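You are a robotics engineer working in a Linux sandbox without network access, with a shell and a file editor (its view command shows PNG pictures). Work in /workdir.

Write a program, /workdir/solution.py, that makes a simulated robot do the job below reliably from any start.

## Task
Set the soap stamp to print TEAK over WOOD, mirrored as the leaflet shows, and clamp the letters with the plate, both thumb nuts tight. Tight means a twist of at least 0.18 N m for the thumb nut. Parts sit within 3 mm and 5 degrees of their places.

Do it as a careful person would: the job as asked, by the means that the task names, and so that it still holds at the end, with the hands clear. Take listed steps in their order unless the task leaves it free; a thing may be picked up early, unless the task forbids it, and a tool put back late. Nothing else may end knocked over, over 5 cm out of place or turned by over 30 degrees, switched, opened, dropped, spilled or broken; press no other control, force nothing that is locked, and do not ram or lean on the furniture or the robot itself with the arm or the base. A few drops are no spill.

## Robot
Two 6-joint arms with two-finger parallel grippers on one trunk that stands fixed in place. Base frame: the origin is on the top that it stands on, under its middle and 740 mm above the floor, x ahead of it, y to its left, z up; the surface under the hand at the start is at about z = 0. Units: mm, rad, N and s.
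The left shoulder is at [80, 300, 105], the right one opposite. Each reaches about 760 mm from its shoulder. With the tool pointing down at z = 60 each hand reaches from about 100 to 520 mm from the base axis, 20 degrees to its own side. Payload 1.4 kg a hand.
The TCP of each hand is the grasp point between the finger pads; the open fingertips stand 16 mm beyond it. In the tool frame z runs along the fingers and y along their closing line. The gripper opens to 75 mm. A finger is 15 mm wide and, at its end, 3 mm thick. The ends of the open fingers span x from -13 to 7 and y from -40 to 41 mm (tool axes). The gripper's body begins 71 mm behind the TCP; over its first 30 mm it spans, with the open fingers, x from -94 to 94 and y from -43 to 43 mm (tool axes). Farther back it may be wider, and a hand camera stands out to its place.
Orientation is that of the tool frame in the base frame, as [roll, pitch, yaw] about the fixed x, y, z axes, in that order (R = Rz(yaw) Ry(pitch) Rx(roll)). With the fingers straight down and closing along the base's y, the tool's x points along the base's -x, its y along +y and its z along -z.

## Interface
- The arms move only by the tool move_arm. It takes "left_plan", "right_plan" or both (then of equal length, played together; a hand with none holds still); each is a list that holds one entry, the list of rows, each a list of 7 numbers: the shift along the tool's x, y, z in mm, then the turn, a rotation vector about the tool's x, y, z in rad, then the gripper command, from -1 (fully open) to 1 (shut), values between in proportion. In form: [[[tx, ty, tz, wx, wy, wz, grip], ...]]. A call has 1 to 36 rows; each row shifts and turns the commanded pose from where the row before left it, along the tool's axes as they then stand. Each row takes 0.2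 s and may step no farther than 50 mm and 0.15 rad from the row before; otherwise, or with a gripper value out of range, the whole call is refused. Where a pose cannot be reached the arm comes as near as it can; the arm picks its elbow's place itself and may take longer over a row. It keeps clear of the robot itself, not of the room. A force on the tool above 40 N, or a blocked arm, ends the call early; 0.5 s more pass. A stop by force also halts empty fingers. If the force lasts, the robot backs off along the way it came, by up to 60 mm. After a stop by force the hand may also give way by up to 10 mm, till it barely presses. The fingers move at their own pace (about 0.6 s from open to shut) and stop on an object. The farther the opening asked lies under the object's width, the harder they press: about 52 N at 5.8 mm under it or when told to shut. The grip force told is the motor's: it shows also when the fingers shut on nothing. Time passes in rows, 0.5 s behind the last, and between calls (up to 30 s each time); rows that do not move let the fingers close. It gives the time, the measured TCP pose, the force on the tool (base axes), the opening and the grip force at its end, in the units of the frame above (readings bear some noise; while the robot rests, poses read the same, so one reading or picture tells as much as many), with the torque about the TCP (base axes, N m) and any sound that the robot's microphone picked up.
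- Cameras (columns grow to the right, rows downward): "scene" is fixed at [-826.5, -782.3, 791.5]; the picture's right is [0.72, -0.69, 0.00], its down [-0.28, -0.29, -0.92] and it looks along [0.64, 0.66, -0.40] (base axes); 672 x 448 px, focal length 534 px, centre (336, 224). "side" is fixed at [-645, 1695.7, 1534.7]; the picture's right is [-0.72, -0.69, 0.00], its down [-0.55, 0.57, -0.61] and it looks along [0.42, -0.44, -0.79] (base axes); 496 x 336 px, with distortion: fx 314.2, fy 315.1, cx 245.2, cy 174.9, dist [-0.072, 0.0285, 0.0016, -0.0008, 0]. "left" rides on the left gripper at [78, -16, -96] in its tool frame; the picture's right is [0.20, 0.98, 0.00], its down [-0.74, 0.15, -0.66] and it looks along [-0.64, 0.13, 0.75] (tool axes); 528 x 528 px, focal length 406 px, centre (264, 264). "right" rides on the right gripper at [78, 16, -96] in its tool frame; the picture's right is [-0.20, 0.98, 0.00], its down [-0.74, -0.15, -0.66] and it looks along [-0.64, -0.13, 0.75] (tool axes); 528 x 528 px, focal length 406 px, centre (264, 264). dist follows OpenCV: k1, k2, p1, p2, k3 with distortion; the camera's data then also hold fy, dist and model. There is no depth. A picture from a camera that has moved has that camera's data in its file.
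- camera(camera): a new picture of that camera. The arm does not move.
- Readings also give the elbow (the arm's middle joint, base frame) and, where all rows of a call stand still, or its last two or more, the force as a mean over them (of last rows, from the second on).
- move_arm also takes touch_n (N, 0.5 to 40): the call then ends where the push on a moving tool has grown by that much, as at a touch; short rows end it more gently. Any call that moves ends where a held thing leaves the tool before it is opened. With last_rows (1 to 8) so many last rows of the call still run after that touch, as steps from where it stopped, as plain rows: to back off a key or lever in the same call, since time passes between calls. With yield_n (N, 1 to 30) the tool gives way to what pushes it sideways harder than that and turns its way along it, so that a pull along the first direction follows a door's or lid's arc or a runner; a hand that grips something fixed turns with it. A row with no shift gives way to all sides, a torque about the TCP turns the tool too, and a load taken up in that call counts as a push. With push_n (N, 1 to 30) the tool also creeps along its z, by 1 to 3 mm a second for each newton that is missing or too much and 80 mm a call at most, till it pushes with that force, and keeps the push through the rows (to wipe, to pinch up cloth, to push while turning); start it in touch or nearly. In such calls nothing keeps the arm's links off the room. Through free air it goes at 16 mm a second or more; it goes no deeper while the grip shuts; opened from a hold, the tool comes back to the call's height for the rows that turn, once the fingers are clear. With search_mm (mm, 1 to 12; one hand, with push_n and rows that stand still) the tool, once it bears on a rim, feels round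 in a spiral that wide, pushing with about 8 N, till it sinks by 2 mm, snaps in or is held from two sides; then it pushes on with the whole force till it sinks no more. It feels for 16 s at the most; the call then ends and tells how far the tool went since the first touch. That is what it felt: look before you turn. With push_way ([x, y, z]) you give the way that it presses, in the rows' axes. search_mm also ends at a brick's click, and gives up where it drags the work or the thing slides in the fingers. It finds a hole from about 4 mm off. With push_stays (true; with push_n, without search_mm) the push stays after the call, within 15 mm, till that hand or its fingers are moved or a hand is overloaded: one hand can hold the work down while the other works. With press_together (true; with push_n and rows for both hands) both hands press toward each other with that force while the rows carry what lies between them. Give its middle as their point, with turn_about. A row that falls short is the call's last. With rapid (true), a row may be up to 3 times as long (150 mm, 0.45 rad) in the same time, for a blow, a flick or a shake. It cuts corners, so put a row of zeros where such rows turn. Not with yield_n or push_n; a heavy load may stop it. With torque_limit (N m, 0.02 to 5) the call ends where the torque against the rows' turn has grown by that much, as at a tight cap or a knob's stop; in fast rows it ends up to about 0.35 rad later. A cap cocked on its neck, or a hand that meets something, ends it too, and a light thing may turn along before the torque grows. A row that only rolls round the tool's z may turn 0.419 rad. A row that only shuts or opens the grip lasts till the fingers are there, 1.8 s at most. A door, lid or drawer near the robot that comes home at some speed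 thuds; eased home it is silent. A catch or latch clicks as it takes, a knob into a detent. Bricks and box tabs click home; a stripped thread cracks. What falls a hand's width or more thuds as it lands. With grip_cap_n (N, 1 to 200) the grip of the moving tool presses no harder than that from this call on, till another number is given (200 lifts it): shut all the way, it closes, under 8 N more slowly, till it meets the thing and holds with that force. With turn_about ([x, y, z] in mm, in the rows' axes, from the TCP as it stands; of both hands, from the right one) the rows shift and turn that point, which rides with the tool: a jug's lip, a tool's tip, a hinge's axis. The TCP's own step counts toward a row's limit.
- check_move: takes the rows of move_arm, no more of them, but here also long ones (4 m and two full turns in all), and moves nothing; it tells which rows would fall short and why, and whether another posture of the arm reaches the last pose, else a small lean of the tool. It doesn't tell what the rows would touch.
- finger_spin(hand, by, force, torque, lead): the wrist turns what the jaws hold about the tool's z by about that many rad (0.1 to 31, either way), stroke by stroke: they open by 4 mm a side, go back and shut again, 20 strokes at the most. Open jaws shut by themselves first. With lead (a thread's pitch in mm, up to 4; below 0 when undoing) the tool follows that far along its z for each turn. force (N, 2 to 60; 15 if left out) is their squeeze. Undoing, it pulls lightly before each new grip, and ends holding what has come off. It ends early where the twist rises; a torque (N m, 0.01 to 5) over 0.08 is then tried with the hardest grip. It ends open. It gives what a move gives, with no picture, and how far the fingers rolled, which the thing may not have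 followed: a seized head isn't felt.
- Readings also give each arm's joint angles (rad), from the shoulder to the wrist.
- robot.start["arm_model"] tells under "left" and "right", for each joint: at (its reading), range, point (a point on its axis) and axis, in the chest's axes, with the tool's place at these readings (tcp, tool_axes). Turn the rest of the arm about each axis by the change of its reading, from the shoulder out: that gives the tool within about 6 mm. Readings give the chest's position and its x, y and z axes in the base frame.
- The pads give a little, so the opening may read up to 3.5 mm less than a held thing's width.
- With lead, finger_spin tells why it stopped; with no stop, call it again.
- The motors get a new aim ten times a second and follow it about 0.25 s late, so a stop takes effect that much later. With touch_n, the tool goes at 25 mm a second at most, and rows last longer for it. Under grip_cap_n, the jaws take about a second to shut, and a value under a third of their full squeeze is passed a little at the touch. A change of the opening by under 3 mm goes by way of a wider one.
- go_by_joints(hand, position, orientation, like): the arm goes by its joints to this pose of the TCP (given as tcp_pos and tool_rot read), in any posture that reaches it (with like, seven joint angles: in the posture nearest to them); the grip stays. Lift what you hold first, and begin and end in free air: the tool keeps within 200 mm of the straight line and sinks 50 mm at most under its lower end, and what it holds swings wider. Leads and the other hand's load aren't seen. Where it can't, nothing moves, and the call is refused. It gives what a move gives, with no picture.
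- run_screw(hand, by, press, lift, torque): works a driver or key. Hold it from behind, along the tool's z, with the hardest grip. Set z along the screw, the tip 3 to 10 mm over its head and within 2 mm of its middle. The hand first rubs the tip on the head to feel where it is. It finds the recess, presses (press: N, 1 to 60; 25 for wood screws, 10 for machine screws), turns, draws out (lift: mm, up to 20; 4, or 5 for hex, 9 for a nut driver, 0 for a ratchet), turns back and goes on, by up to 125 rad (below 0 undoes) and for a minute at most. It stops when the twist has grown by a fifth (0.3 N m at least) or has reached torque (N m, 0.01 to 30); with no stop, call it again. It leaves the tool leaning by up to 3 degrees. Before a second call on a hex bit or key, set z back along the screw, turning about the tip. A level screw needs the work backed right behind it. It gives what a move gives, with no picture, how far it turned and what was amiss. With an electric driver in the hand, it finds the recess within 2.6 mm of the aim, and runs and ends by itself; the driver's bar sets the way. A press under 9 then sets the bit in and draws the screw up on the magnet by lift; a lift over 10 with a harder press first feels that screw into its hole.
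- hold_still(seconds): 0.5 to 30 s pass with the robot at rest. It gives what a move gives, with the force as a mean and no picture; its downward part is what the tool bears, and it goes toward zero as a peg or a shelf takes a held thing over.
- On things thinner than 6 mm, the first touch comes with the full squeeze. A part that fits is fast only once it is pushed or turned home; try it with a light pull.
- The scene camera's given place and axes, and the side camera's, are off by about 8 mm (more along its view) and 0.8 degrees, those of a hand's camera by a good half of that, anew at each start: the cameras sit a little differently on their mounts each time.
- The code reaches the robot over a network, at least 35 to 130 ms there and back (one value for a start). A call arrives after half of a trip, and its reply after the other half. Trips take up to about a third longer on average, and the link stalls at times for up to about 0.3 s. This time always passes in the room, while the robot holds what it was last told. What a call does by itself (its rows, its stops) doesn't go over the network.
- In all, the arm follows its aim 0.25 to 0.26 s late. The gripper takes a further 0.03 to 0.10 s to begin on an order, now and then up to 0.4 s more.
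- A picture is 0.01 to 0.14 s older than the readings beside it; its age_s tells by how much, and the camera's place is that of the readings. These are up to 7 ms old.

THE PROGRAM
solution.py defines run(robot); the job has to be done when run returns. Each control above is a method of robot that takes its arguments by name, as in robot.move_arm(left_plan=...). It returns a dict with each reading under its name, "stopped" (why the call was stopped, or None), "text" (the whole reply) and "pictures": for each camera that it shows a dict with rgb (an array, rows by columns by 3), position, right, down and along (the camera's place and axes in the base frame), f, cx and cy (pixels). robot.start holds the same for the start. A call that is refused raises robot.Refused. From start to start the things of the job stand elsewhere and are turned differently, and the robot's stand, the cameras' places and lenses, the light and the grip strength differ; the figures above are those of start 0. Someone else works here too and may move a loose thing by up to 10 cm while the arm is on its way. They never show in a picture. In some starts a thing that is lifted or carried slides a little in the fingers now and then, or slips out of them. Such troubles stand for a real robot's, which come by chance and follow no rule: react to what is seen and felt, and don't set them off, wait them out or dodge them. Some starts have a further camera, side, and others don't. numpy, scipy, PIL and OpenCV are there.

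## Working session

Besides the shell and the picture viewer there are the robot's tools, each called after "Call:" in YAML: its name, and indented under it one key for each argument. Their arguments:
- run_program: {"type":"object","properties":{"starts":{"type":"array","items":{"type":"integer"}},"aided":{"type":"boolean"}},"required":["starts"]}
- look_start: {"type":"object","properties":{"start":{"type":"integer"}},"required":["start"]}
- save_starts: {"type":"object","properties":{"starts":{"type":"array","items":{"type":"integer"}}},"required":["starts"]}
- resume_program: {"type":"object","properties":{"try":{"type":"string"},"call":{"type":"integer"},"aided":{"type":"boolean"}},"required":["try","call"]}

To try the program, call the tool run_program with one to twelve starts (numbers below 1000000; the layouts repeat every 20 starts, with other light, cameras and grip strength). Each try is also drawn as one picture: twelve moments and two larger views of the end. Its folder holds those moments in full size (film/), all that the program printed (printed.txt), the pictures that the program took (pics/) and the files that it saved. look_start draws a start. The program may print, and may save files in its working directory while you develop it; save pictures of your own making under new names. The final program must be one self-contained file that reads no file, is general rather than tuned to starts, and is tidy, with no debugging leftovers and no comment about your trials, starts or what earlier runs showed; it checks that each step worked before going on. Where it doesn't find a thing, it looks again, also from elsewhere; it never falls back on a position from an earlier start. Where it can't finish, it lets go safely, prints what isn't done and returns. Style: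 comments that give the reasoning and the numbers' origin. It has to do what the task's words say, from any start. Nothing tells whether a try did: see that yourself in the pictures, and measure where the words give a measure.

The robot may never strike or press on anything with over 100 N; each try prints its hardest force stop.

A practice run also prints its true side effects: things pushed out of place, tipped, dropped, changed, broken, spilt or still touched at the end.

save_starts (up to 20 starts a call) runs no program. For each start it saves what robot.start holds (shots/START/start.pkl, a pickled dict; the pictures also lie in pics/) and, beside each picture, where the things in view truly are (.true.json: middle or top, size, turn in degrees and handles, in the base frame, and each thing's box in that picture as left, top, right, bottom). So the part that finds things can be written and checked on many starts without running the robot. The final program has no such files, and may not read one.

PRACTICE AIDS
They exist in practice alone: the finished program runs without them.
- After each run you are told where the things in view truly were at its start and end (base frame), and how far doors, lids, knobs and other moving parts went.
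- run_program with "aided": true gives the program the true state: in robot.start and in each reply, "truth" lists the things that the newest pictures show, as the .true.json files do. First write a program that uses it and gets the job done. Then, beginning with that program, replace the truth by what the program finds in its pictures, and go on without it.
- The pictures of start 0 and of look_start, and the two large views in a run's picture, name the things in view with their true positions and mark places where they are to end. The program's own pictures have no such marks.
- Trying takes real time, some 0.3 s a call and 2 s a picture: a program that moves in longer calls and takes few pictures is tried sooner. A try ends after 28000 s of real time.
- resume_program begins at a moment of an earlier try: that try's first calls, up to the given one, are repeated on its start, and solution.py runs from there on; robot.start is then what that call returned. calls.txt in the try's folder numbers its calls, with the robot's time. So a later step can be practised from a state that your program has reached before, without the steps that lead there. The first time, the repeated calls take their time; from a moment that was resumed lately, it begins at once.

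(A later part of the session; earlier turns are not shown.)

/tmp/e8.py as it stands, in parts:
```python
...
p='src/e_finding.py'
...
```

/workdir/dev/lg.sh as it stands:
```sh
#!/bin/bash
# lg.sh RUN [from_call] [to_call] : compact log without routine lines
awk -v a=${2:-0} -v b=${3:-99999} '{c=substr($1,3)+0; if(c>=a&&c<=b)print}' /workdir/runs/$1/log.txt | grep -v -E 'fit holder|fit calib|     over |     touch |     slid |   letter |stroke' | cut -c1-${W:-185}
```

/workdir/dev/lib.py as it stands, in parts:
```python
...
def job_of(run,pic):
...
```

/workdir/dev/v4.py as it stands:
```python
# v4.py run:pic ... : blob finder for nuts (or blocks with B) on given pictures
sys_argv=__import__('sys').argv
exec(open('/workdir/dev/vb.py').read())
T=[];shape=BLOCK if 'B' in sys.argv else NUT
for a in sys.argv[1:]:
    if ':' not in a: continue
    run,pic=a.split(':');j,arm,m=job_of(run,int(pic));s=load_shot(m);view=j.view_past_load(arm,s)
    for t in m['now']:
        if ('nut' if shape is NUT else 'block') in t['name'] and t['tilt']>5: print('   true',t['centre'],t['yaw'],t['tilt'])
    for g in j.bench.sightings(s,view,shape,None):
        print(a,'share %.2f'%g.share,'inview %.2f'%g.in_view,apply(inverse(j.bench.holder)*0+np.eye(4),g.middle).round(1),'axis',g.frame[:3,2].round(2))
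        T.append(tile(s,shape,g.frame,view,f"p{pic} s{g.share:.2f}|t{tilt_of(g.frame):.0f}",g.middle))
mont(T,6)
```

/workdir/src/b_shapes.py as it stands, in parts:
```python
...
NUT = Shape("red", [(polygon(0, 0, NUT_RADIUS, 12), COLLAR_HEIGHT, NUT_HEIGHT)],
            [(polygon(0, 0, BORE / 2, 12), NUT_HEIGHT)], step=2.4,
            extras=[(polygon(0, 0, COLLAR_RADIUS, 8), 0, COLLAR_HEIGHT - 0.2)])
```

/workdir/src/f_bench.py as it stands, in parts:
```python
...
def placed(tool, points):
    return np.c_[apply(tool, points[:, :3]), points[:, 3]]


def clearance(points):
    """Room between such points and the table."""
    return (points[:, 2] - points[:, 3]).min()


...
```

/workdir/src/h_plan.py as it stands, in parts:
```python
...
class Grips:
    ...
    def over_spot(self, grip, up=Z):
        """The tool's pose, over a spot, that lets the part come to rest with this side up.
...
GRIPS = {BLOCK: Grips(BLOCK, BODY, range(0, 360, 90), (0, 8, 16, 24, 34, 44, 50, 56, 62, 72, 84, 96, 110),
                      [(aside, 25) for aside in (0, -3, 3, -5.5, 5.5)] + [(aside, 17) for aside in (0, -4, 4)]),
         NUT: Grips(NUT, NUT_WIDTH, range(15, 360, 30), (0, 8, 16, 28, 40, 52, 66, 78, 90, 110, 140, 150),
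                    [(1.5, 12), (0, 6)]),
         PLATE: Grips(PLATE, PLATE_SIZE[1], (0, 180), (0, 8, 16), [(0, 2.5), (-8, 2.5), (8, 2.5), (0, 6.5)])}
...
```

```bash
cd /workdir; for s in 60 61 62 63 64 65 66 67 68 70 75 78; do echo "== $s"; grep -E 'SETBACK|FORCED|END|PLAN|Trace' runs/021_start$s/log.txt | grep -v 'forced drop' | sed -E 's/ None 0.00 w[0-9.]+//; s/ t[0-9]+\]/]/; s/ +/ /g' | cut -c1-120 | awk '{ if ($0 ~ /PLAN/) {sub(/PLAN /,""); print "  " $0} else print }' | head -34; done
```

```text
== 60
  [c48 p24] steel [281. -27. 22.] yaw -90 tilt 0 | true pl d=[ 0. -0. -0.5] yaw -90.0 tilt 0
[c60 p28] FORCED DROP steel [354. -24. 93.] [ 0.01 0.14 -0.99]
  [c67 p30] steel [375. -26. 19.] yaw 95 tilt 16 | true pl d=[ 16.1 -3.9 -18. ] yaw -86.0 tilt 20
[c69 p31] SETBACK no hand can take it
  [c69 p31] steel [366. -34. 12.] yaw 94 tilt 5 | true pl d=[ 7.2 -11.1 -25.2] yaw -86.0 tilt 20
[c71 p32] SETBACK no hand can take it
  [c71 p32] steel [366. -34. 12.] yaw 94 tilt 5 | true pl d=[ 7.2 -11.1 -25.2] yaw -86.0 tilt 20
[c74 p33] SETBACK no hand can take it
  [c74 p33] steel [359. -22. 37.] yaw 94 tilt 19 | true pl d=[-0.4 0.4 0. ] yaw -86.0 tilt 20
[c86 p36] SETBACK the fingers did not close on it
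  [c86 p36] steel [358. -22. 37.] yaw 94 tilt 20 | true pl d=[-4.9 0.2 -0.1] yaw -88.0 tilt 20
[c98 p39] SETBACK the fingers did not close on it
  [c98 p39] steel [363. -24. 36.] yaw 91 tilt 20 | true pl d=[-2.5 -0.2 -1.3] yaw -90.0 tilt 20
[c110 p42] SETBACK the fingers did not close on it
  [c110 p42] steel [366. -24. 37.] yaw 90 tilt 20 | true pl d=[ 0.5 -0.3 -0.2] yaw -90.0 tilt 20
[c122 p45] SETBACK the fingers did not close on it
[c123 p45] END real 272 cpu 36
== 61
  [c48 p24] steel [278. 74. 22.] yaw -90 tilt 0 | true pl d=[ 0. -0. -0.5] yaw -90.0 tilt 0
[c61 p28] FORCED DROP steel [278. 75. 88.] [-0. -0. -1.]
  [c66 p29] steel [279. 74. 22.] yaw 90 tilt 0 | true pl d=[ 0.7 -0.2 -0.1] yaw -90.0 tilt 0
  [c95 p38] red [ 421. -292. 17.] yaw 18 tilt 0 | true nut d=[ 0.9 -1.9 -0. ] yaw 138.0 tilt 0
[c105 p41] FORCED DROP red [328. 2. 97.] [ 0. 0.01 -1. ]
  [c107 p41] red [336. 305. 15.] yaw 16 tilt 0 | true nut d=[-4.7 -1.1 -2.2] yaw -29.0 tilt 0
[c118 p44] FORCED DROP red [373. 234. 149.] [ 0.57 -0.79 -0.22]
  [c123 p45] red [364. 244. 15.] yaw -10 tilt 180 | true nut d=[-2.7 -0.9 -2.1] yaw 170.0 tilt 180
[c131 p48] SETBACK there is no free spot to set a part down
[c131 p48] SETBACK there is no free spot to set a part down
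[c131 p48] SETBACK there is no free spot to set a part down
[c131 p48] SETBACK there is no free spot to set a part down
[c131 p48] SETBACK there is no free spot to set a part down
[c131 p48] SETBACK there is no free spot to set a part down
[c135 p48] END real 267 cpu 34
== 62
  [c48 p24] steel [279. -82. 22.] yaw -90 tilt 0 | true pl d=[ 0. -0. -0.5] yaw -90.0 tilt 0
[c60 p28] FORCED DROP steel [339. -79. 93.] [ 0. 0. -1.]
  [c65 p29] steel [340. -76. 25.] yaw 90 tilt 7 | true pl d=[ 1.2 0.5 -0.4] yaw -90.0 tilt 7
  [c106 p42] red [456. 291. 16.] yaw 6 tilt 0 | true nut d=[ 0.1 2.1 -0.5] yaw 3.0 tilt 0
[c116 p45] FORCED DROP red [453. 248. 96.] [ 0.01 -0. -1. ]
  [c121 p46] red [482. 210. 17.] yaw -17 tilt 180 | true nut d=[ 1.3 2.1 -0.4] yaw 102.0 tilt 180
[c131 p49] FORCED DROP red [398. 131. 150.] [ 0.94 0.1 -0.32]
  [c137 p50] red [448. 115. 18.] yaw -9 tilt 180 | true nut d=[-0.2 1.1 1. ] yaw -98.0 tilt 180
[c148 p53] FORCED DROP red [397. 84. 149.] [-0.24 -0.87 -0.43]
  [c153 p54] red [380. 51. 20.] yaw -18 tilt 180 | true nut d=[-0.9 1.8 2.6] yaw -87.0 tilt 180
[c158 p56] SETBACK that pose is out of reach
  [c158 p56] red [380. 47. 18.] yaw -27 tilt 180 | true nut d=[-1.4 -2.1 0.6] yaw -87.0 tilt 180
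  [c172 p60] red [320. 34. 23.] yaw 165 tilt 90 | true nut d=[-6.1 4. -0.2] yaw 164.0 tilt 90
[c175 p61] SETBACK it is not where it was
  [c181 p63] red [320. 118. 17.] yaw 15 tilt 0 | true nut d=[-3.3 -0.2 -0.4] yaw 133.0 tilt 0
  [c412 p93] red [ 319. -390. 16.] yaw 16 tilt 0 | true nut d=[ 6.2 -0.6 -0.9] yaw 45.0 tilt 0
[c477 p97] END real 979 cpu 80
== 63
  [c54 p27] steel [289. -38. 22.] yaw -92 tilt 0 | true pl d=[ 0. -0. -0.5] yaw -90.0 tilt 0
[c66 p31] FORCED DROP steel [309. -38. 92.] [ 0.01 0.14 -0.99]
  [c74 p33] steel [310. -36. 22.] yaw 88 tilt 0 | true pl d=[ 0.3 -0.5 -0.3] yaw -90.0 tilt 0
  [c107 p43] red [ 206. -162. 11.] yaw 9 tilt 13 | true nut d=[-0.9 -2.9 0.8] yaw 39.0 tilt 12
[c116 p46] FORCED DROP red [ 237. -146. 120.] [ 0.18 0.01 -0.98]
  [c118 p46] red [ 153. -103. 8.] yaw 23 tilt 0 | true nut d=[ 0.4 -0.9 -0.2] yaw -89.0 tilt 0
[c128 p49] FORCED DROP red [207. -57. 150.] [-0.43 0.79 -0.44]
  [c133 p50] red [175. -74. 9.] yaw 17 tilt 0 | true nut d=[-1.5 -2.2 0.5] yaw 63.0 tilt 0
[c142 p53] FORCED DROP red [178. -76. 76.] [-0. 0. -1.]
  [c144 p53] red [ 282. -140. 15.] yaw -8 tilt 180 | true nut d=[-1. -3.7 -1.6] yaw 149.0 tilt 180
  [c159 p57] red [320. -24. 25.] yaw -15 tilt 90 | true nut d=[0.8 4.5 1.8] yaw 169.0 tilt 90
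  [c174 p61] red [350. 92. 17.] yaw -1 tilt 0 | true nut d=[-1.4 1.4 0. ] yaw -148.0 tilt 0
  [c348 p66] red [116. -77. 8.] yaw -18 tilt 180 | true nut d=[-1. 1.1 0.5] yaw 104.0 tilt 180
[c354 p68] SETBACK it is not where it was
  [c354 p68] red [117. -83. 6.] yaw -19 tilt 180 | true nut d=[ 0.1 -4.3 -1.7] yaw 104.0 tilt 180
  [c369 p72] red [319. -25. 24.] yaw 0 tilt 90 | true nut d=[-2.5 4.9 1.4] yaw -178.0 tilt 90
  [c384 p76] red [321. -29. 17.] yaw -104 tilt 0 | true nut d=[-0.1 1.9 0. ] yaw 137.0 tilt 0
[c445 p80] END real 864 cpu 51
== 64
  [c48 p24] steel [286. 68. 22.] yaw -91 tilt 0 | true pl d=[-0. -0. -0.5] yaw -90.0 tilt 0
[c61 p28] FORCED DROP steel [297. 70. 91.] [-0. -0.14 -0.99]
  [c69 p30] steel [297. 65. 19.] yaw 89 tilt 0 | true pl d=[-0.7 -0.5 -2.5] yaw -90.0 tilt 0
  [c101 p39] red [476. 157. 17.] yaw 19 tilt 0 | true nut d=[ 0.4 -0.7 -0.2] yaw -8.0 tilt 0
[c110 p42] FORCED DROP red [421. 141. 96.] [ 0.01 -0. -1. ]
  [c112 p42] red [301. 287. 16.] yaw 12 tilt 0 | true nut d=[-0.6 1.6 -1.3] yaw 36.0 tilt 0
[c121 p45] FORCED DROP red [337. 253. 104.] [ 0.01 -0. -1. ]
  [c123 p45] red [421. 143. 37.] yaw 17 tilt 0 | true nut d=[-1. 2.2 -1.4] yaw -62.0 tilt 0
[c133 p48] FORCED DROP red [400. 141. 142.] [-0. -0.01 -1. ]
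  [c138 p49] red [336. 252. 17.] yaw 9 tilt 0 | true nut d=[-2. 0.3 -0. ] yaw 34.0 tilt 0
  [c202 p53] red [302. 166. 16.] yaw -9 tilt 180 | true nut d=[ 0.1 2.7 -0.9] yaw -8.0 tilt 180
  [c218 p57] red [346. -55. 24.] yaw -151 tilt 90 | true nut d=[-5.2 4.7 1.2] yaw -149.0 tilt 90
  [c233 p61] red [322. -29. 17.] yaw 150 tilt 0 | true nut d=[-1. 1.9 0. ] yaw 152.0 tilt 0
[c548 p65] END real 1067 cpu 54
== 65
  [c48 p24] steel [223. -32. 22.] yaw -91 tilt 0 | true pl d=[ 0. -0. -0.5] yaw -90.0 tilt 0
[c60 p28] FORCED DROP steel [223. -30. 87.] [-0. -0. -1.]
  [c68 p30] steel [223. -30. 21.] yaw 89 tilt 0 | true pl d=[-0.5 -1.6 -1. ] yaw -90.0 tilt 0
[c248 p91] SETBACK it does not go down over the letters and studs
  [c254 p92] steel [223. -31. 21.] yaw 89 tilt 0 | true pl d=[ 0.5 -2.5 -0.5] yaw -90.0 tilt 0
  [c286 p101] red [415. -28. 17.] yaw 35 tilt 0 | true nut d=[ 1.6 -2.6 0.1] yaw 123.0 tilt 0
[c295 p104] FORCED DROP red [340. 40. 96.] [ 0.01 -0.01 -1. ]
  [c297 p104] red [160. -98. 16.] yaw 9 tilt 0 | true nut d=[-1.7 -2.8 -0.6] yaw 96.0 tilt 0
[c308 p107] FORCED DROP red [331. 36. 141.] [-0.01 -0.03 -1. ]
  [c313 p108] red [340. 40. 45.] yaw -55 tilt 0 | true nut d=[0.5 0.3 0.6] yaw 150.0 tilt 0
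[c323 p111] FORCED DROP red [328. 52. 142.] [ 0.02 -0.01 -1. ]
  [c325 p111] red [249. 1. 21.] yaw -71 tilt 90 | true nut d=[ 1.9 1.4 -1.5] yaw -69.0 tilt 90
[c327 p112] SETBACK it lies otherwise than it seemed to
  [c327 p112] red [242. 1. 23.] yaw 109 tilt 90 | true nut d=[-5.1 0.6 0.4] yaw -69.0 tilt 90
[c330 p113] SETBACK it lies otherwise than it seemed to
  [c330 p113] red [327. 54. 37.] yaw 17 tilt 0 | true nut d=[ 0.3 1.5 -0.6] yaw 90.0 tilt 0
  [c396 p117] red [247. 2. 23.] yaw -70 tilt 90 | true nut d=[-0.1 2.4 0.2] yaw -69.0 tilt 90
[c399 p118] SETBACK it lies otherwise than it seemed to
  [c399 p118] red [242. -0. 23.] yaw 110 tilt 90 | true nut d=[-4.8 0.4 0.3] yaw -69.0 tilt 90
[c402 p119] SETBACK it lies otherwise than it seemed to
  [c402 p119] red [248. 1. 24.] yaw -71 tilt 90 | true nut d=[0.8 2. 0.7] yaw -69.0 tilt 90
  [c417 p123] red [ 321. -182. 17.] yaw 92 tilt 0 | true nut d=[ 2.3 -3. 0. ] yaw 101.0 tilt 0
[c479 p127] END real 929 cpu 56
== 66
  [c48 p24] steel [280. -31. 22.] yaw -91 tilt 0 | true pl d=[ 0. -0. -0.5] yaw -90.0 tilt 0
[c60 p28] FORCED DROP steel [359. -29. 92.] [ 0.01 0.14 -0.99]
  [c65 p29] steel [360. -25. 27.] yaw 89 tilt 0 | true pl d=[-0.8 -0.7 -1.2] yaw -90.0 tilt 0
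  [c92 p37] red [508. 315. 17.] yaw 15 tilt 0 | true nut d=[-1.3 1.4 0.2] yaw 63.0 tilt 0
[c102 p40] FORCED DROP red [430. 145. 98.] [ 0.03 -0.02 -1. ]
  [c104 p40] red [ 280. -182. 16.] yaw 16 tilt 0 | true nut d=[ 0.4 -3.5 -0.8] yaw -41.0 tilt 0
[c115 p43] FORCED DROP red [378. 12. 125.] [ 0.02 0. -1. ]
  [c120 p44] red [382. 14. 37.] yaw 17 tilt 0 | true nut d=[-0.1 -0.5 -0.6] yaw -132.0 tilt 0
[c131 p47] FORCED DROP red [344. 44. 125.] [ 0.02 -0.01 -1. ]
  [c133 p47] red [431. 144. 16.] yaw 9 tilt 0 | true nut d=[-1.2 -0.5 -0.6] yaw -79.0 tilt 0
  [c198 p52] red [344. 11. 25.] yaw -77 tilt 144 | true nut d=[0.8 2.4 2.1] yaw -101.0 tilt 144
  [c213 p56] red [ 289. -145. 25.] yaw -0 tilt 90 | true nut d=[-2. 3.9 1.6] yaw 4.0 tilt 90
  [c228 p60] red [290. -29. 17.] yaw -89 tilt 0 | true nut d=[-0.1 3.3 0. ] yaw -58.0 tilt 0
[c289 p64] END real 696 cpu 45
== 67
  [c48 p24] steel [226. 15. 22.] yaw -91 tilt 0 | true pl d=[-0. -0. -0.5] yaw -90.0 tilt 0
[c60 p28] FORCED DROP steel [301. 17. 92.] [ 0. 0.14 -0.99]
  [c71 p31] steel [299. 21. 24.] yaw 89 tilt 28 | true pl d=[ 0.1 1.1 -0.8] yaw -90.0 tilt 28
[c83 p34] SETBACK the fingers did not close on it
  [c83 p34] steel [300. 22. 26.] yaw 89 tilt 28 | true pl d=[6.1 2.9 2.9] yaw -90.0 tilt 23
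[c95 p37] SETBACK the fingers did not close on it
  [c95 p37] steel [295. 18. 22.] yaw 89 tilt 24 | true pl d=[ 0.9 -1.7 -1.4] yaw -90.0 tilt 23
[c107 p40] SETBACK the fingers did not close on it
  [c107 p40] steel [294. 22. 23.] yaw 89 tilt 23 | true pl d=[0.3 2. 0. ] yaw -90.0 tilt 23
[c119 p43] SETBACK the fingers did not close on it
  [c119 p43] steel [294. 19. 22.] yaw 89 tilt 23 | true pl d=[ 0.4 -1.2 -1.1] yaw -90.0 tilt 23
[c131 p46] SETBACK the fingers did not close on it
  [c131 p46] steel [294. 22. 24.] yaw 89 tilt 23 | true pl d=[0. 2.2 0.6] yaw -90.0 tilt 23
[c143 p49] SETBACK the fingers did not close on it
  [c143 p49] steel [294. 19. 22.] yaw 89 tilt 23 | true pl d=[ 0.3 -1. -1.4] yaw -90.0 tilt 23
[c155 p52] SETBACK the fingers did not close on it
[c156 p52] END real 322 cpu 44
== 68
  [c48 p24] steel [278. -28. 22.] yaw -90 tilt 0 | true pl d=[ 0. -0. -0.5] yaw -90.0 tilt 0
[c60 p28] FORCED DROP steel [360. -27. 93.] [ 0.01 0.13 -0.99]
  [c65 p29] steel [358. -24. 26.] yaw 90 tilt 0 | true pl d=[-1.9 -2.1 -1.6] yaw -90.0 tilt 0
[c77 p32] SETBACK the fingers did not close on it
  [c77 p32] steel [361. -23. 27.] yaw 90 tilt 0 | true pl d=[ 0. -0.7 -1.2] yaw -90.0 tilt 0
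  [c107 p41] red [429. 286. 16.] yaw 21 tilt 0 | true nut d=[-1.2 1. -0.9] yaw 142.0 tilt 0
[c117 p44] FORCED DROP red [401. 63. 95.] [ 0. -0.01 -1. ]
  [c119 p44] red [ 201. -172. 11.] yaw -43 tilt 29 | true nut d=[ 0. -4.3 0.2] yaw 112.0 tilt 40
[c124 p46] SETBACK there is no room for the fingers
  [c124 p46] red [ 201. -169. 12.] yaw -43 tilt 39 | true nut d=[ 0.3 -1.3 1. ] yaw 112.0 tilt 40
[c134 p49] FORCED DROP red [360. -37. 149.] [-0.18 0.97 -0.16]
  [c139 p50] red [404. 112. 15.] yaw -22 tilt 180 | true nut d=[ 0.3 2.1 -1.8] yaw -87.0 tilt 180
[c148 p53] SETBACK there is no free spot to set a part down
[c148 p53] SETBACK there is no free spot to set a part down
[c148 p53] SETBACK there is no free spot to set a part down
[c148 p53] SETBACK there is no free spot to set a part down
[c148 p53] SETBACK there is no free spot to set a part down
[c152 p53] END real 299 cpu 40
== 70
  [c50 p25] steel [ 363. -181. 22.] yaw -46 tilt 0 | true pl d=[-0.3 -0.3 -0.5] yaw -45.0 tilt 0
[c62 p29] FORCED DROP steel [ 360. -178. 93.] [ 0.01 0. -1. ]
  [c67 p30] steel [ 361. -179. 21.] yaw -2 tilt 6 | true pl d=[-1.2 0.2 -1.8] yaw 0.0 tilt 6
  [c103 p41] red [ 402. -315. 16.] yaw 24 tilt 0 | true nut d=[-1.5 -0.2 -0.6] yaw -33.0 tilt 0
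[c112 p44] FORCED DROP red [ 382. -244. 97.] [ 0.01 0. -1. ]
  [c114 p44] red [224. -52. 14.] yaw 6 tilt 0 | true nut d=[-2. 6. -2.9] yaw 159.0 tilt 0
[c123 p47] FORCED DROP red [371. -44. 96.] [-0. 0. -1.]
  [c128 p48] red [340. -22. 16.] yaw -16 tilt 180 | true nut d=[-1. 0.3 -1.3] yaw 136.0 tilt 180
[c139 p51] FORCED DROP red [330. -13. 150.] [-0.16 -0.83 -0.53]
  [c141 p51] red [ 396. -256. 20.] yaw 157 tilt 27 | true nut d=[ 1. -1.7 -3.3] yaw -135.0 tilt 90
[c144 p52] SETBACK it lies otherwise than it seemed to
  [c144 p52] red [ 391. -256. 23.] yaw 44 tilt 90 | true nut d=[-3.9 -1. 0.3] yaw -135.0 tilt 90
[c153 p55] SETBACK stopped in row 34 (right hand): the held thing left the tool; the commanded pose is now the measured 
  [c156 p56] red [351. -1. 17.] yaw 14 tilt 0 | true nut d=[0.7 0.9 0.2] yaw 45.0 tilt 0
  [c222 p61] red [300. -85. 18.] yaw 81 tilt 0 | true nut d=[0.7 5.7 0.8] yaw 150.0 tilt 0
[c545 p65] END real 1021 cpu 57
== 75
  [c48 p24] steel [270. -29. 22.] yaw -90 tilt 0 | true pl d=[ 0. -0. -0.5] yaw -90.0 tilt 0
[c60 p28] FORCED DROP steel [270. -33. 85.] [-0. 0.14 -0.99]
  [c73 p32] steel [271. -31. 21.] yaw 90 tilt 0 | true pl d=[-0.3 -1.9 -1.2] yaw -90.0 tilt 0
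  [c108 p43] red [478. 219. 15.] yaw 14 tilt 0 | true nut d=[-3. 0.6 -1.8] yaw 6.0 tilt 0
[c118 p46] FORCED DROP red [412. 137. 95.] [-0. -0. -1.]
  [c120 p46] red [196. -16. 12.] yaw -79 tilt 50 | true nut d=[-0.9 0.3 0. ] yaw 24.0 tilt 50
[c129 p49] FORCED DROP red [374. 117. 93.] [ 0.53 0.31 -0.79]
  [c134 p50] red [379. 120. 17.] yaw 17 tilt 0 | true nut d=[-0.7 1.9 -0.5] yaw -135.0 tilt 0
[c144 p53] FORCED DROP red [386. 50. 133.] [-0. -0.02 -1. ]
  [c146 p53] red [412. 138. 17.] yaw 11 tilt 0 | true nut d=[-1.8 0.8 0. ] yaw -79.0 tilt 0
  [c209 p57] red [469. 144. 17.] yaw -17 tilt 180 | true nut d=[ 1.3 1.7 -0.1] yaw -28.0 tilt 180
  [c223 p61] red [229. -33. 25.] yaw -30 tilt 90 | true nut d=[-4.5 -0.3 2.1] yaw -30.0 tilt 90
  [c239 p65] red [ 380. -178. 17.] yaw 90 tilt 0 | true nut d=[-1.7 1.1 0. ] yaw 89.0 tilt 0
[c299 p69] END real 726 cpu 51
== 78
  [c48 p24] steel [283. 68. 22.] yaw -91 tilt 0 | true pl d=[ 0. -0. -0.5] yaw -90.0 tilt 0
[c61 p28] FORCED DROP steel [304. 67. 91.] [ 0.01 -0.14 -0.99]
  [c66 p29] steel [304. 64. 20.] yaw 89 tilt 0 | true pl d=[ 0.6 0.7 -1.6] yaw -90.0 tilt 0
  [c101 p40] red [219. -74. 17.] yaw 20 tilt 0 | true nut d=[-0.7 -1. 0. ] yaw 52.0 tilt 0
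[c110 p43] FORCED DROP red [325. 13. 97.] [-0. 0. -1.]
  [c112 p43] red [ 354. -255. 17.] yaw 13 tilt 0 | true nut d=[ 0.8 -3.3 -0.3] yaw -175.0 tilt 0
[c123 p46] FORCED DROP red [ 361. -188. 148.] [ 0.81 -0.58 -0.07]
  [c129 p47] red [ 320. -157. 18.] yaw 14 tilt 0 | true nut d=[ 1.3 -0.7 0.9] yaw -135.0 tilt 0
[c140 p50] FORCED DROP red [ 314. -132. 150.] [ 0.81 0.32 -0.49]
  [c145 p51] red [ 381. -105. 17.] yaw -22 tilt 180 | true nut d=[ 1.7 -0.9 -0.4] yaw 8.0 tilt 180
  [c159 p55] red [341. 12. 23.] yaw 89 tilt 90 | true nut d=[ 1.7 -0.3 -0.1] yaw 90.0 tilt 90
  [c174 p59] red [409. 211. 17.] yaw 115 tilt 0 | true nut d=[1.4 1.5 0. ] yaw 89.0 tilt 0
  [c237 p63] red [289. 60. 22.] yaw -0 tilt 90 | true nut d=[-0.8 2.2 -0.7] yaw 1.0 tilt 90
[c246 p66] SETBACK stopped in row 9 (left hand): the held thing left the tool; the commanded pose is now the measured on
  [c249 p67] red [256. 107. 18.] yaw 5 tilt 23 | true nut d=[ 1.2 2.3 -1.9] yaw -145.0 tilt 24
[c562 p71] END real 1082 cpu 54
```

```bash
cd /workdir && W=200 dev/lg.sh 021_start67 60 96; W=200 dev/lg.sh 021_start60 73 87;  W=200 dev/lg.sh 021_start68 64 78; python3 dev/ov.py 021_start67 30 31:plate 32:plate 33:plate 34:plate 36:plate w=500 cols=3 g=0.8
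```

```text
[c60 p28 t129] FORCED DROP steel [301.  17.  92.] [ 0.    0.14 -0.99]
[c62 p28 t131] SETBACK forced drop
[c65 p29 t136]   fit plate 0.42 92 [ 1.52 -1.42  2.27] [-0.91 -0.52  1.2 ]
[c65 p29 t136]   fit plate 0.40 101 [-2.46 10.46  7.57] [12.9   1.37 -0.77]
[c68 p30 t152]   fit plate 0.10 27 [ 0.01 -0.54 -0.49] [ 1.61 -0.22  1.13]
[c68 p30 t152]   fit plate 0.19 41 [0.17 4.55 1.36] [24.34 -0.65  0.72]
[c71 p31 t164]   fit plate 0.35 117 [ 5.97 -1.1   1.82] [ 6.01  0.25 -0.65]
[c71 p31 t164]   fit plate 1.00 222 [  2.01  -9.43 -17.98] [-28.21  -0.28   0.77]
[c71 p31 t164] PLAN steel None 0.00 w2.9 [299.  21.  24.] yaw 89 tilt 28 | true  pl d=[ 0.1  1.1 -0.8] yaw -90.0 tilt 28
[c71 p31 t164]      left direct 74.0 [15.  0.  0.] grip [ 1.5 -0.  17.5] z [ 0.  0. -1.] joints [ 58.  24.  96.  52. 102. -35.] cpu 35
[c77 p33 t178]   fit plate 0.76 189 [ 0.3  -1.07  2.09] [ 0.04  0.33 -0.08]
[c77 p33 t178]   take None 0.00 w1.9 [ 0.3  -1.07  2.09] [ 0.04  0.33 -0.08] | true  pl d=[0.1 1.5 1.6] yaw -90.0 tilt 28
[c79 p34 t181]   fit plate 0.67 143 [ 1.45 -0.57 -1.1 ] [ 0.14 -0.26  0.22]
[c79 p34 t181]   take None 0.00 w1.9 [ 1.75 -1.64  0.99] [0.18 0.07 0.14] | true  pl d=[1.1 2.9 0.9] yaw -90.0 tilt 28
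[c81 p34 t185]   grip w 37.1 miss [-0.31 -0.25  0.33] [ 0.47 -0.04 -0.2 ] f [ 1.8 -2.5  3. ]
[c83 p34 t187] SETBACK the fingers did not close on it
[c83 p34 t187] PLAN steel None 0.00 w1.9 [300.  22.  26.] yaw 89 tilt 28 | true  pl d=[6.1 2.9 2.9] yaw -90.0 tilt 23
[c83 p34 t187]      right direct 74.0 [15.  0.  0.] grip [-3.   0.  17.2] z [ 0.14  0.   -0.99] joints [ 60.  26.  92.  46.  94. -30.] cpu 37
[c89 p36 t201]   fit plate 0.98 209 [-3.15  7.52  0.03] [ 4.33 -0.05 -0.22]
[c89 p36 t201]   take None 0.00 w2.9 [-3.15  7.52  0.03] [ 4.33 -0.05 -0.22] | true  pl d=[-0.4 -0.3 -0.5] yaw -90.0 tilt 23
[c91 p37 t204]   fit plate 0.92 205 [-1.37 -0.8  -1.24] [ 0.16 -0.04 -0.14]
[c91 p37 t204]   take None 0.00 w3.6 [-4.52  6.82 -1.27] [ 4.5  -0.09 -0.36] | true  pl d=[ 0.9 -1.7 -1.4] yaw -90.0 tilt 23
[c93 p37 t208]   LAG right [6.13 2.08 1.83] [ 2.06 -0.44 -0.41] [4.8 1.6 1.7]
[c93 p37 t208]   grip w 37.1 miss [-0.15 -0.56  0.34] [ 0.17 -0.1   0.24] f [4.8 1.6 1.7]
[c95 p37 t210] SETBACK the fingers did not close on it
[c95 p37 t210] PLAN steel None 0.00 w3.6 [295.  18.  22.] yaw 89 tilt 24 | true  pl d=[ 0.9 -1.7 -1.4] yaw -90.0 tilt 23
[c95 p37 t210]      left direct 74.0 [15.  0.  0.] grip [ 1.5 -0.  17.5] z [ 0.  0. -1.] joints [ 57.  26.  92.  56.  98. -35.] cpu 38
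[c74 p33 t162]   fit plate 0.80 169 [12.13  9.69 24.51] [13.93  0.02  0.02]
[c74 p33 t162] SETBACK no hand can take it
[c74 p33 t162] PLAN steel None 0.00 w1.9 [359. -22.  37.] yaw 94 tilt 19 | true  pl d=[-0.4  0.4  0. ] yaw -86.0 tilt 20
[c74 p33 t162]      right direct 74.0 [-15.   0.   0.] grip [-3.   0.  17.2] z [ 0.14  0.   -0.99] joints [ 44.  37.  72.  69.  83. -52.] cpu 32
[c80 p35 t178]   fit plate 0.74 202 [0.1  0.46 0.1 ] [0.2  0.31 0.15]
[c80 p35 t178]   take None 0.00 w1.5 [0.1  0.46 0.1 ] [0.2  0.31 0.15] | true  pl d=[-0.8  0.5  0.3] yaw -86.0 tilt 20
[c82 p36 t180]   fit plate 0.65 178 [-0.31  0.08 -0.42] [ 0.45  0.03 -0.03]
[c82 p36 t180]   take None 0.00 w1.5 [-0.21  0.54 -0.32] [0.65 0.34 0.12] | true  pl d=[-0.9  0.2 -0.1] yaw -86.0 tilt 20
[c84 p36 t184]   grip w 37.2 miss [0.11 0.5  1.6 ] [0.11 0.03 0.2 ] f [-1.5 -0.8  0.9]
[c86 p36 t186] SETBACK the fingers did not close on it
[c86 p36 t186] PLAN steel None 0.00 w1.5 [358. -22.  37.] yaw 94 tilt 20 | true  pl d=[-4.9  0.2 -0.1] yaw -88.0 tilt 20
[c86 p36 t186]      left direct 74.0 [-15.   0.   0.] grip [ 4.5 -0.  16.7] z [-0.28  0.   -0.96] joints [ 45.  37.  70.  62.  75. -36.] cpu 33
[c65 p29 t132]   fit plate 0.79 289 [1.5  5.67 9.89] [-0.54 -0.03 -2.2 ]
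[c65 p29 t132] PLAN steel None 0.00 w2.2 [358. -24.  26.] yaw 90 tilt 0 | true  pl d=[-1.9 -2.1 -1.6] yaw -90.0 tilt 0
[c65 p29 t132]      right direct 74.0 [-15.   0.   0.] grip [-3.   0.  17.2] z [ 0.14  0.   -0.99] joints [ 49.  23.  97.  44.  95. -43.] cpu 27
[c71 p31 t147]   fit plate 0.83 244 [ 1.82 -1.84  0.55] [-0.6 -0.2  0.1]
[c71 p31 t147]   take None 0.00 w2.2 [ 1.81 -1.81  0.55] [-0.  -0.   0.1] | true  pl d=[-0.1 -0.3 -1.1] yaw -90.0 tilt 0
[c73 p32 t150]   fit plate 0.80 238 [-1.4  -1.15 -0.16] [-0.24 -0.11 -0.19]
[c73 p32 t150]   take None 0.00 w2.7 [ 0.41 -2.95  0.4 ] [-0.   -0.   -0.09] | true  pl d=[ 1.  -1.7 -1.2] yaw -90.0 tilt 0
[c75 p32 t154]   LAG right [-6.2  -0.67 -2.31] [-1.8   0.05  0.3 ] [-1.8  0.3  0.5]
[c75 p32 t154]   grip w 36.8 miss [-1.    0.54  0.87] [-0.27 -0.07 -0.02] f [-1.8  0.3  0.5]
[c77 p32 t156] SETBACK the fingers did not close on it
[c77 p32 t156] PLAN steel None 0.00 w2.7 [361. -23.  27.] yaw 90 tilt 0 | true  pl d=[ 0.  -0.7 -1.2] yaw -90.0 tilt 0
[c77 p32 t156]      right direct 71.0 [0. 0. 0.] grip [-1.5  0.  17.5] z [ 0.  0. -1.] joints [ 46.  40.  70.  70.  89. -44.] cpu 28
```

View /workdir/pics/m.png

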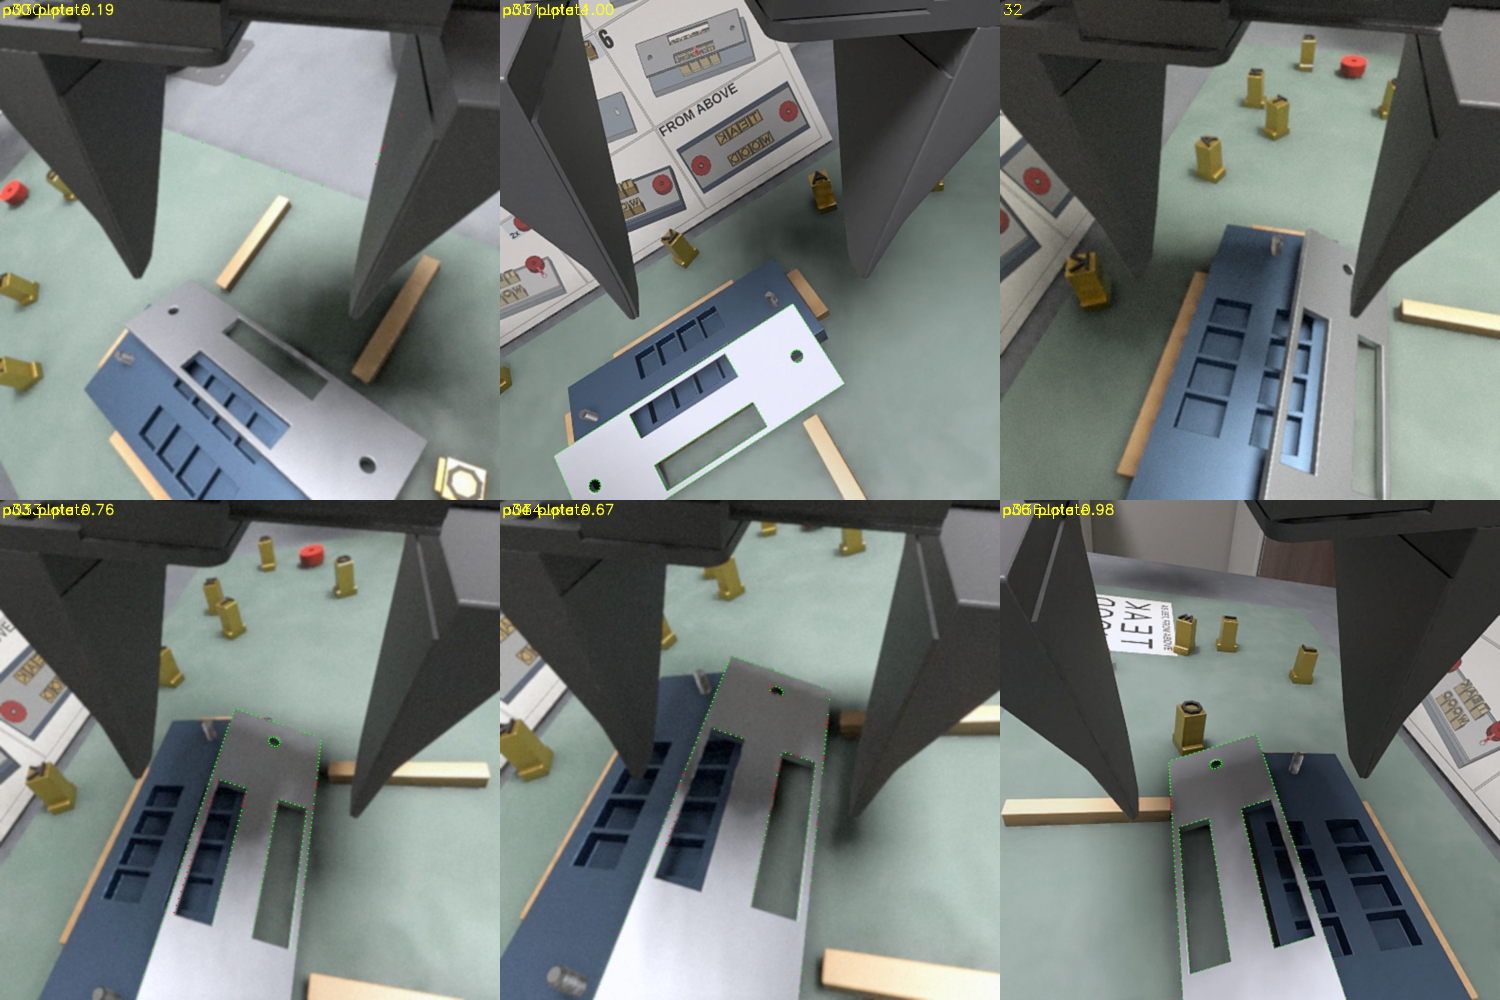

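```bash
cd /workdir && W=200 dev/lg.sh 021_start61 123 131 | head -12; W=200 dev/lg.sh 021_start68 139 148 | head -8; echo; W=200 dev/lg.sh 021_start64 218 250; grep stroke runs/021_start64/log.txt | sed -n '20,24p'; W=200 dev/lg.sh 021_start62 168 200;grep stroke runs/021_start62/log.txt | sed -n '3,6p'; python3 - <<'EOF'
def dbg(*a):pass
exec(open('/workdir/dev/lib.py').read())
for run,pic in (('021_start61',48),('021_start68',53)):
    j,a,m=job_of(run,pic);g=m['grip'];G=GRIPS[NUT];print(g[:3,3],g[:3,2],np.degrees(np.arccos(-g[2,2])))
    sides=[u for u in NUT.ups if abs(u[2])<.3];u=sides[np.argmin(np.array(sides)@g[:3,2])];t=G.over_spot(g,u);p=placed(t,G.points);i=(p[:,2]-p[:,3]).argmin();print(clearance(p),G.points[i],np.degrees(np.arccos(-t[2,2])))
EOF
```

```text
[c123 p45 t226] PLAN red None 0.00 w3.1 [364. 244.  15.] yaw -10 tilt 180 | true nut d=[-2.7 -0.9 -2.1] yaw 170.0 tilt 180
[c123 p45 t226]      left relay 43.0 [-15. -15.   0.] grip [-4.8  4.8 -2.8] z [ 0.35 -0.35  0.87] joints [  8.  14. 111.  48.  94.  42.] cpu 31
[c125 p46 t232]   take None 0.00 w4.5 [-0.16 -0.43 -0.84] [0.   0.   0.82] | true nut d=[-2.8 -0.4 -1.3] yaw 170.0 tilt 180
[c127 p47 t234]   take None 0.00 w4.9 [-0.75 -1.75 -1.48] [0.   0.   0.33] | true nut d=[-3.1  1.  -0.7] yaw 170.0 tilt 180
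[c129 p47 t237]   grip w 26.1 miss [0.21 0.16 0.33] [-0.    0.02 -0.1 ] f [ 0.1 -0.4  0.2]
[c131 p48 t238]   fit hold 0.31 10 [-0.54  0.46  0.58] [ 0.19 -0.27  0.  ]
[c131 p48 t238]   fit hold 0.95 37 [-4.5   4.24  0.33] [15.12 14.8  -0.09]
[c131 p48 t238] SETBACK there is no free spot to set a part down
[c131 p48 t238] SETBACK there is no free spot to set a part down
[c131 p48 t238] SETBACK there is no free spot to set a part down
[c131 p48 t238] SETBACK there is no free spot to set a part down
[c131 p48 t238] SETBACK there is no free spot to set a part down
[c139 p50 t253] PLAN red None 0.00 w2.6 [404. 112.  15.] yaw -22 tilt 180 | true nut d=[ 0.3  2.1 -1.8] yaw -87.0 tilt 180
[c139 p50 t253]      left relay 43.0 [-15. -15.   0.] grip [-4.8  4.8 -2.8] z [ 0.35 -0.35  0.87] joints [27. 30. 88. 55. 96. 49.] cpu 37
[c142 p51 t266]   take None 0.00 w4.4 [ 0.3   2.68 -0.49] [-0.    0.    4.35] | true nut d=[-0.4 -0.5 -1.3] yaw -87.0 tilt 180
[c144 p52 t268]   take None 0.00 w5.5 [-0.11  2.45 -0.96] [0.   0.   4.63] | true nut d=[-0.7 -0.2 -0.8] yaw -87.0 tilt 180
[c146 p52 t272]   grip w 25.9 miss [ 0.35  0.53 -0.74] [0.34 0.09 0.11] f [0.3 0.4 2.9]
[c148 p53 t273]   fit hold 0.27 8 [-0.07  0.45  0.24] [ 0.21 -0.03  0.  ]
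[c148 p53 t273]   fit hold 1.00 36 [-3.3   3.35  0.39] [15.1  14.85  0.07]
[c148 p53 t273] SETBACK there is no free spot to set a part down

[c218 p57 t516] PLAN red None 0.00 w2.0 [346. -55.  24.] yaw -151 tilt 90 | true nut d=[-5.2  4.7  1.2] yaw -149.0 tilt 90
[c218 p57 t516]      left relay 40.0 [0. 0. 0.] grip [ 6.5  6.5 20. ] z [-0.56 -0.56 -0.62] joints [ 48.  19. 109.  17.  81. -11.] cpu 46
[c221 p58 t528]   take None 0.00 w4.6 [-1.03 -1.27 -6.57] [ 0.73  0.73 -0.  ] | true nut d=[-2.2 -1.2 -0.5] yaw -149.0 tilt 90
[c223 p59 t530]   take None 0.00 w5.5 [-0.6  -0.79 -5.79] [1.21 1.21 0.  ] | true nut d=[-2.7 -0.5  0.2] yaw -149.0 tilt 90
[c225 p59 t533]   grip w 26.2 miss [ 0.35  0.39 -0.58] [ 0.1   0.06 -0.05] f [-1.1  1.3 -0.9]
[c227 p60 t534]   fit hold 0.71 30 [-0.41  0.67  0.17] [ 0.36 -0.27  0.06]
[c229 p61 t541]   fit hold 0.83 40 [-0.02 -0.22  0.35] [-0.63  0.74  0.22]
[c230 p61 t544]   down at [316. -31.  31.] dz 0.45 f [-1.4  0.8  4.2]
[c233 p61 t547] PLAN red None 0.00 w2.0 [322. -29.  17.] yaw 150 tilt 0 | true nut d=[-1.   1.9  0. ] yaw 152.0 tilt 0
[c233 p61 t547]      left direct 40.0 [0. 0. 0.] grip [ 0.  0. 23.] z [ 0.  0. -1.] joints [ 57.  38.  76.  69.  89. -79.] cpu 47
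[c235 p62 t551]   take None 0.00 w5.2 [-0.54 -0.91  1.11] [0.   0.   0.85] | true nut d=[-0.   2.4  1.1] yaw 152.0 tilt 0
[c237 p63 t554]   take None 0.00 w5.7 [-0.5  -0.56  0.27] [ 0.   -0.    2.28] | true nut d=[-0.2  2.1  0.3] yaw 152.0 tilt 0
[c239 p63 t556]   grip w 26.2 miss [-0.13  0.47  0.4 ] [ 0.23 -0.16 -0.14] f [-0.1  0.5 -0.5]
[c241 p64 t558]   fit hold 0.92 44 [0.07 0.67 0.12] [-0.07  0.1  -0.25]
[c244 p65 t568]   fit hold 0.87 41 [ 0.19  0.47 -0.6 ] [ 0.29 -0.04 -0.1 ]
[c248 p65 t576]    stud -1.66 [-0.23 -0.52 -1.72] f [ 2.4 -0.6  5.4]
[c250 p65 t579]    stud -1.72 [-0.89 -0.65 -3.09] f [1.2 0.2 0.3]
[c279 p65 t633]    stroke 4.13 False 26.2 [0.32 0.11 0.04]
[c283 p65 t641]    stroke 4.64 False 26.2 [0.12 0.02 0.04]
[c287 p65 t648]    stroke 5.16 False 26.2 [-0.27 -0.19  0.04]
[c291 p65 t655]    stroke 5.68 False 26.2 [-0.05 -0.01  0.01]
[c295 p65 t662]    stroke 6.19 False 26.2 [-0.2  -0.12  0.09]
[c168 p60 t315]   fit hold 1.00 19 [-0.06 -0.07  0.88] [ 0.37  0.41 -0.06]
[c169 p60 t317]   down at [318.  23.  33.] dz -1.57 f [-0.6 -1.7  3.8]
[c172 p60 t321] PLAN red None 0.00 w2.0 [320.  34.  23.] yaw 165 tilt 90 | true nut d=[-6.1  4.  -0.2] yaw 164.0 tilt 90
[c172 p60 t321]      left relay 40.0 [0. 0. 0.] grip [-8.9  2.4 20. ] z [ 0.76 -0.2  -0.62] joints [ 34.  15. 111.  40.  55. -63.] cpu 46
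[c175 p61 t332] SETBACK it is not where it was
[c181 p63 t348] PLAN red None 0.00 w2.7 [320. 118.  17.] yaw 15 tilt 0 | true nut d=[-3.3 -0.2 -0.4] yaw 133.0 tilt 0
[c181 p63 t348]      right direct 40.0 [0. 0. 0.] grip [ 0.  0. 23.] z [ 0.  0. -1.] joints [ 53.  50.  54.  75.  89. 112.] cpu 50
[c183 p64 t353]   take None 0.00 w5.6 [-0.23 -1.03  1.04] [-0.    0.   -1.47] | true nut d=[-3.2 -1.3  0.6] yaw 133.0 tilt 0
[c185 p65 t355]   take None 0.00 w5.8 [-0.69 -0.77  1.05] [-0.    0.   -1.44] | true nut d=[-3.8 -1.1  0.6] yaw 133.0 tilt 0
[c187 p65 t358]   grip w 26.0 miss [ 0.26 -0.41 -1.26] [ 0.18  0.07 -0.28] f [-1.8 -1.3 -0.2]
[c189 p66 t359]   fit hold 0.92 46 [0.05 1.1  0.12] [-0.18 -0.38  0.  ]
[c191 p67 t362]   fit hold 0.88 44 [ 0.01 -0.17 -0.21] [-0.03 -0.07 -0.  ]
[c195 p67 t370]    stud -1.87 [-1.34  0.63 -4.57] f [ 0.  -1.1  0.7]
[c207 p67 t396]    stroke 3.11 False 26.0 [-0.02  0.05 -0.01]
[c211 p67 t405]    stroke 4.15 False 26.0 [ 0.07 -0.31 -0.01]
[c215 p67 t413]    stroke 5.19 False 26.0 [-0.06  0.05  0.01]
[c219 p67 t422]    stroke 6.23 False 26.0 [ 0.24 -0.03  0.  ]
[-4.76  5.05 -2.78] [ 0.36 -0.35  0.86] 149.86723241421467
8.48741628403192 [-7.  21.5 16.   0. ] 43.06724085726359
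[-4.17  4.87 -1.88] [ 0.35 -0.36  0.87] 149.91036729570035
7.641543606823404 [-94. -43. -71.   4.] 43.11463794302394
```

```bash
cd /workdir && python3 dev/v4.py 021_start65:111 021_start65:112 021_start65:113 021_start65:118 021_start65:119 021_start65:120 021_start70:51 021_start70:52 021_start62:61 021_start62:62 021_start63:67 021_start63:68
```

```text
   true [256.0, 3.0, 23.0] -69.0 90
   true [256.0, 3.0, 23.0] -69.0 90
021_start65:112 share 0.81 inview 1.00 [241.6   0.7  23.3] axis [0.94 0.33 0.  ]
   true [256.0, 3.0, 23.0] -69.0 90
021_start65:113 share 0.84 inview 1.00 [247.1   1.7  23.2] axis [-0.94 -0.34 -0.  ]
021_start65:113 share 0.93 inview 1.00 [327.1  53.8  37.4] axis [ 0. -0.  1.]
   true [256.0, 3.0, 23.0] -69.0 90
021_start65:118 share 0.89 inview 1.00 [242.4  -0.2  23.2] axis [0.94 0.34 0.  ]
   true [256.0, 3.0, 23.0] -69.0 90
021_start65:119 share 0.96 inview 1.00 [247.9   1.3  23.7] axis [-0.95 -0.32 -0.  ]
   true [256.0, 3.0, 23.0] -69.0 90
021_start65:120 share 0.85 inview 1.00 [247.1   1.2  23.3] axis [-0.94 -0.34 -0.  ]
   true [336.0, -16.0, 28.0] 136.0 180
   true [395.0, -248.0, 23.0] -135.0 90
   true [395.0, -248.0, 23.0] -135.0 90
021_start70:52 share 0.89 inview 1.00 [ 391.1 -255.7   23.3] axis [ 0.7  -0.72  0.  ]
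021_start62:62 share 1.00 inview 0.51 [320.3 116.8  17.1] axis [ 0. -0.  1.]
   true [111.0, -77.0, 8.0] 104.0 180
   true [111.0, -77.0, 8.0] 104.0 180
```

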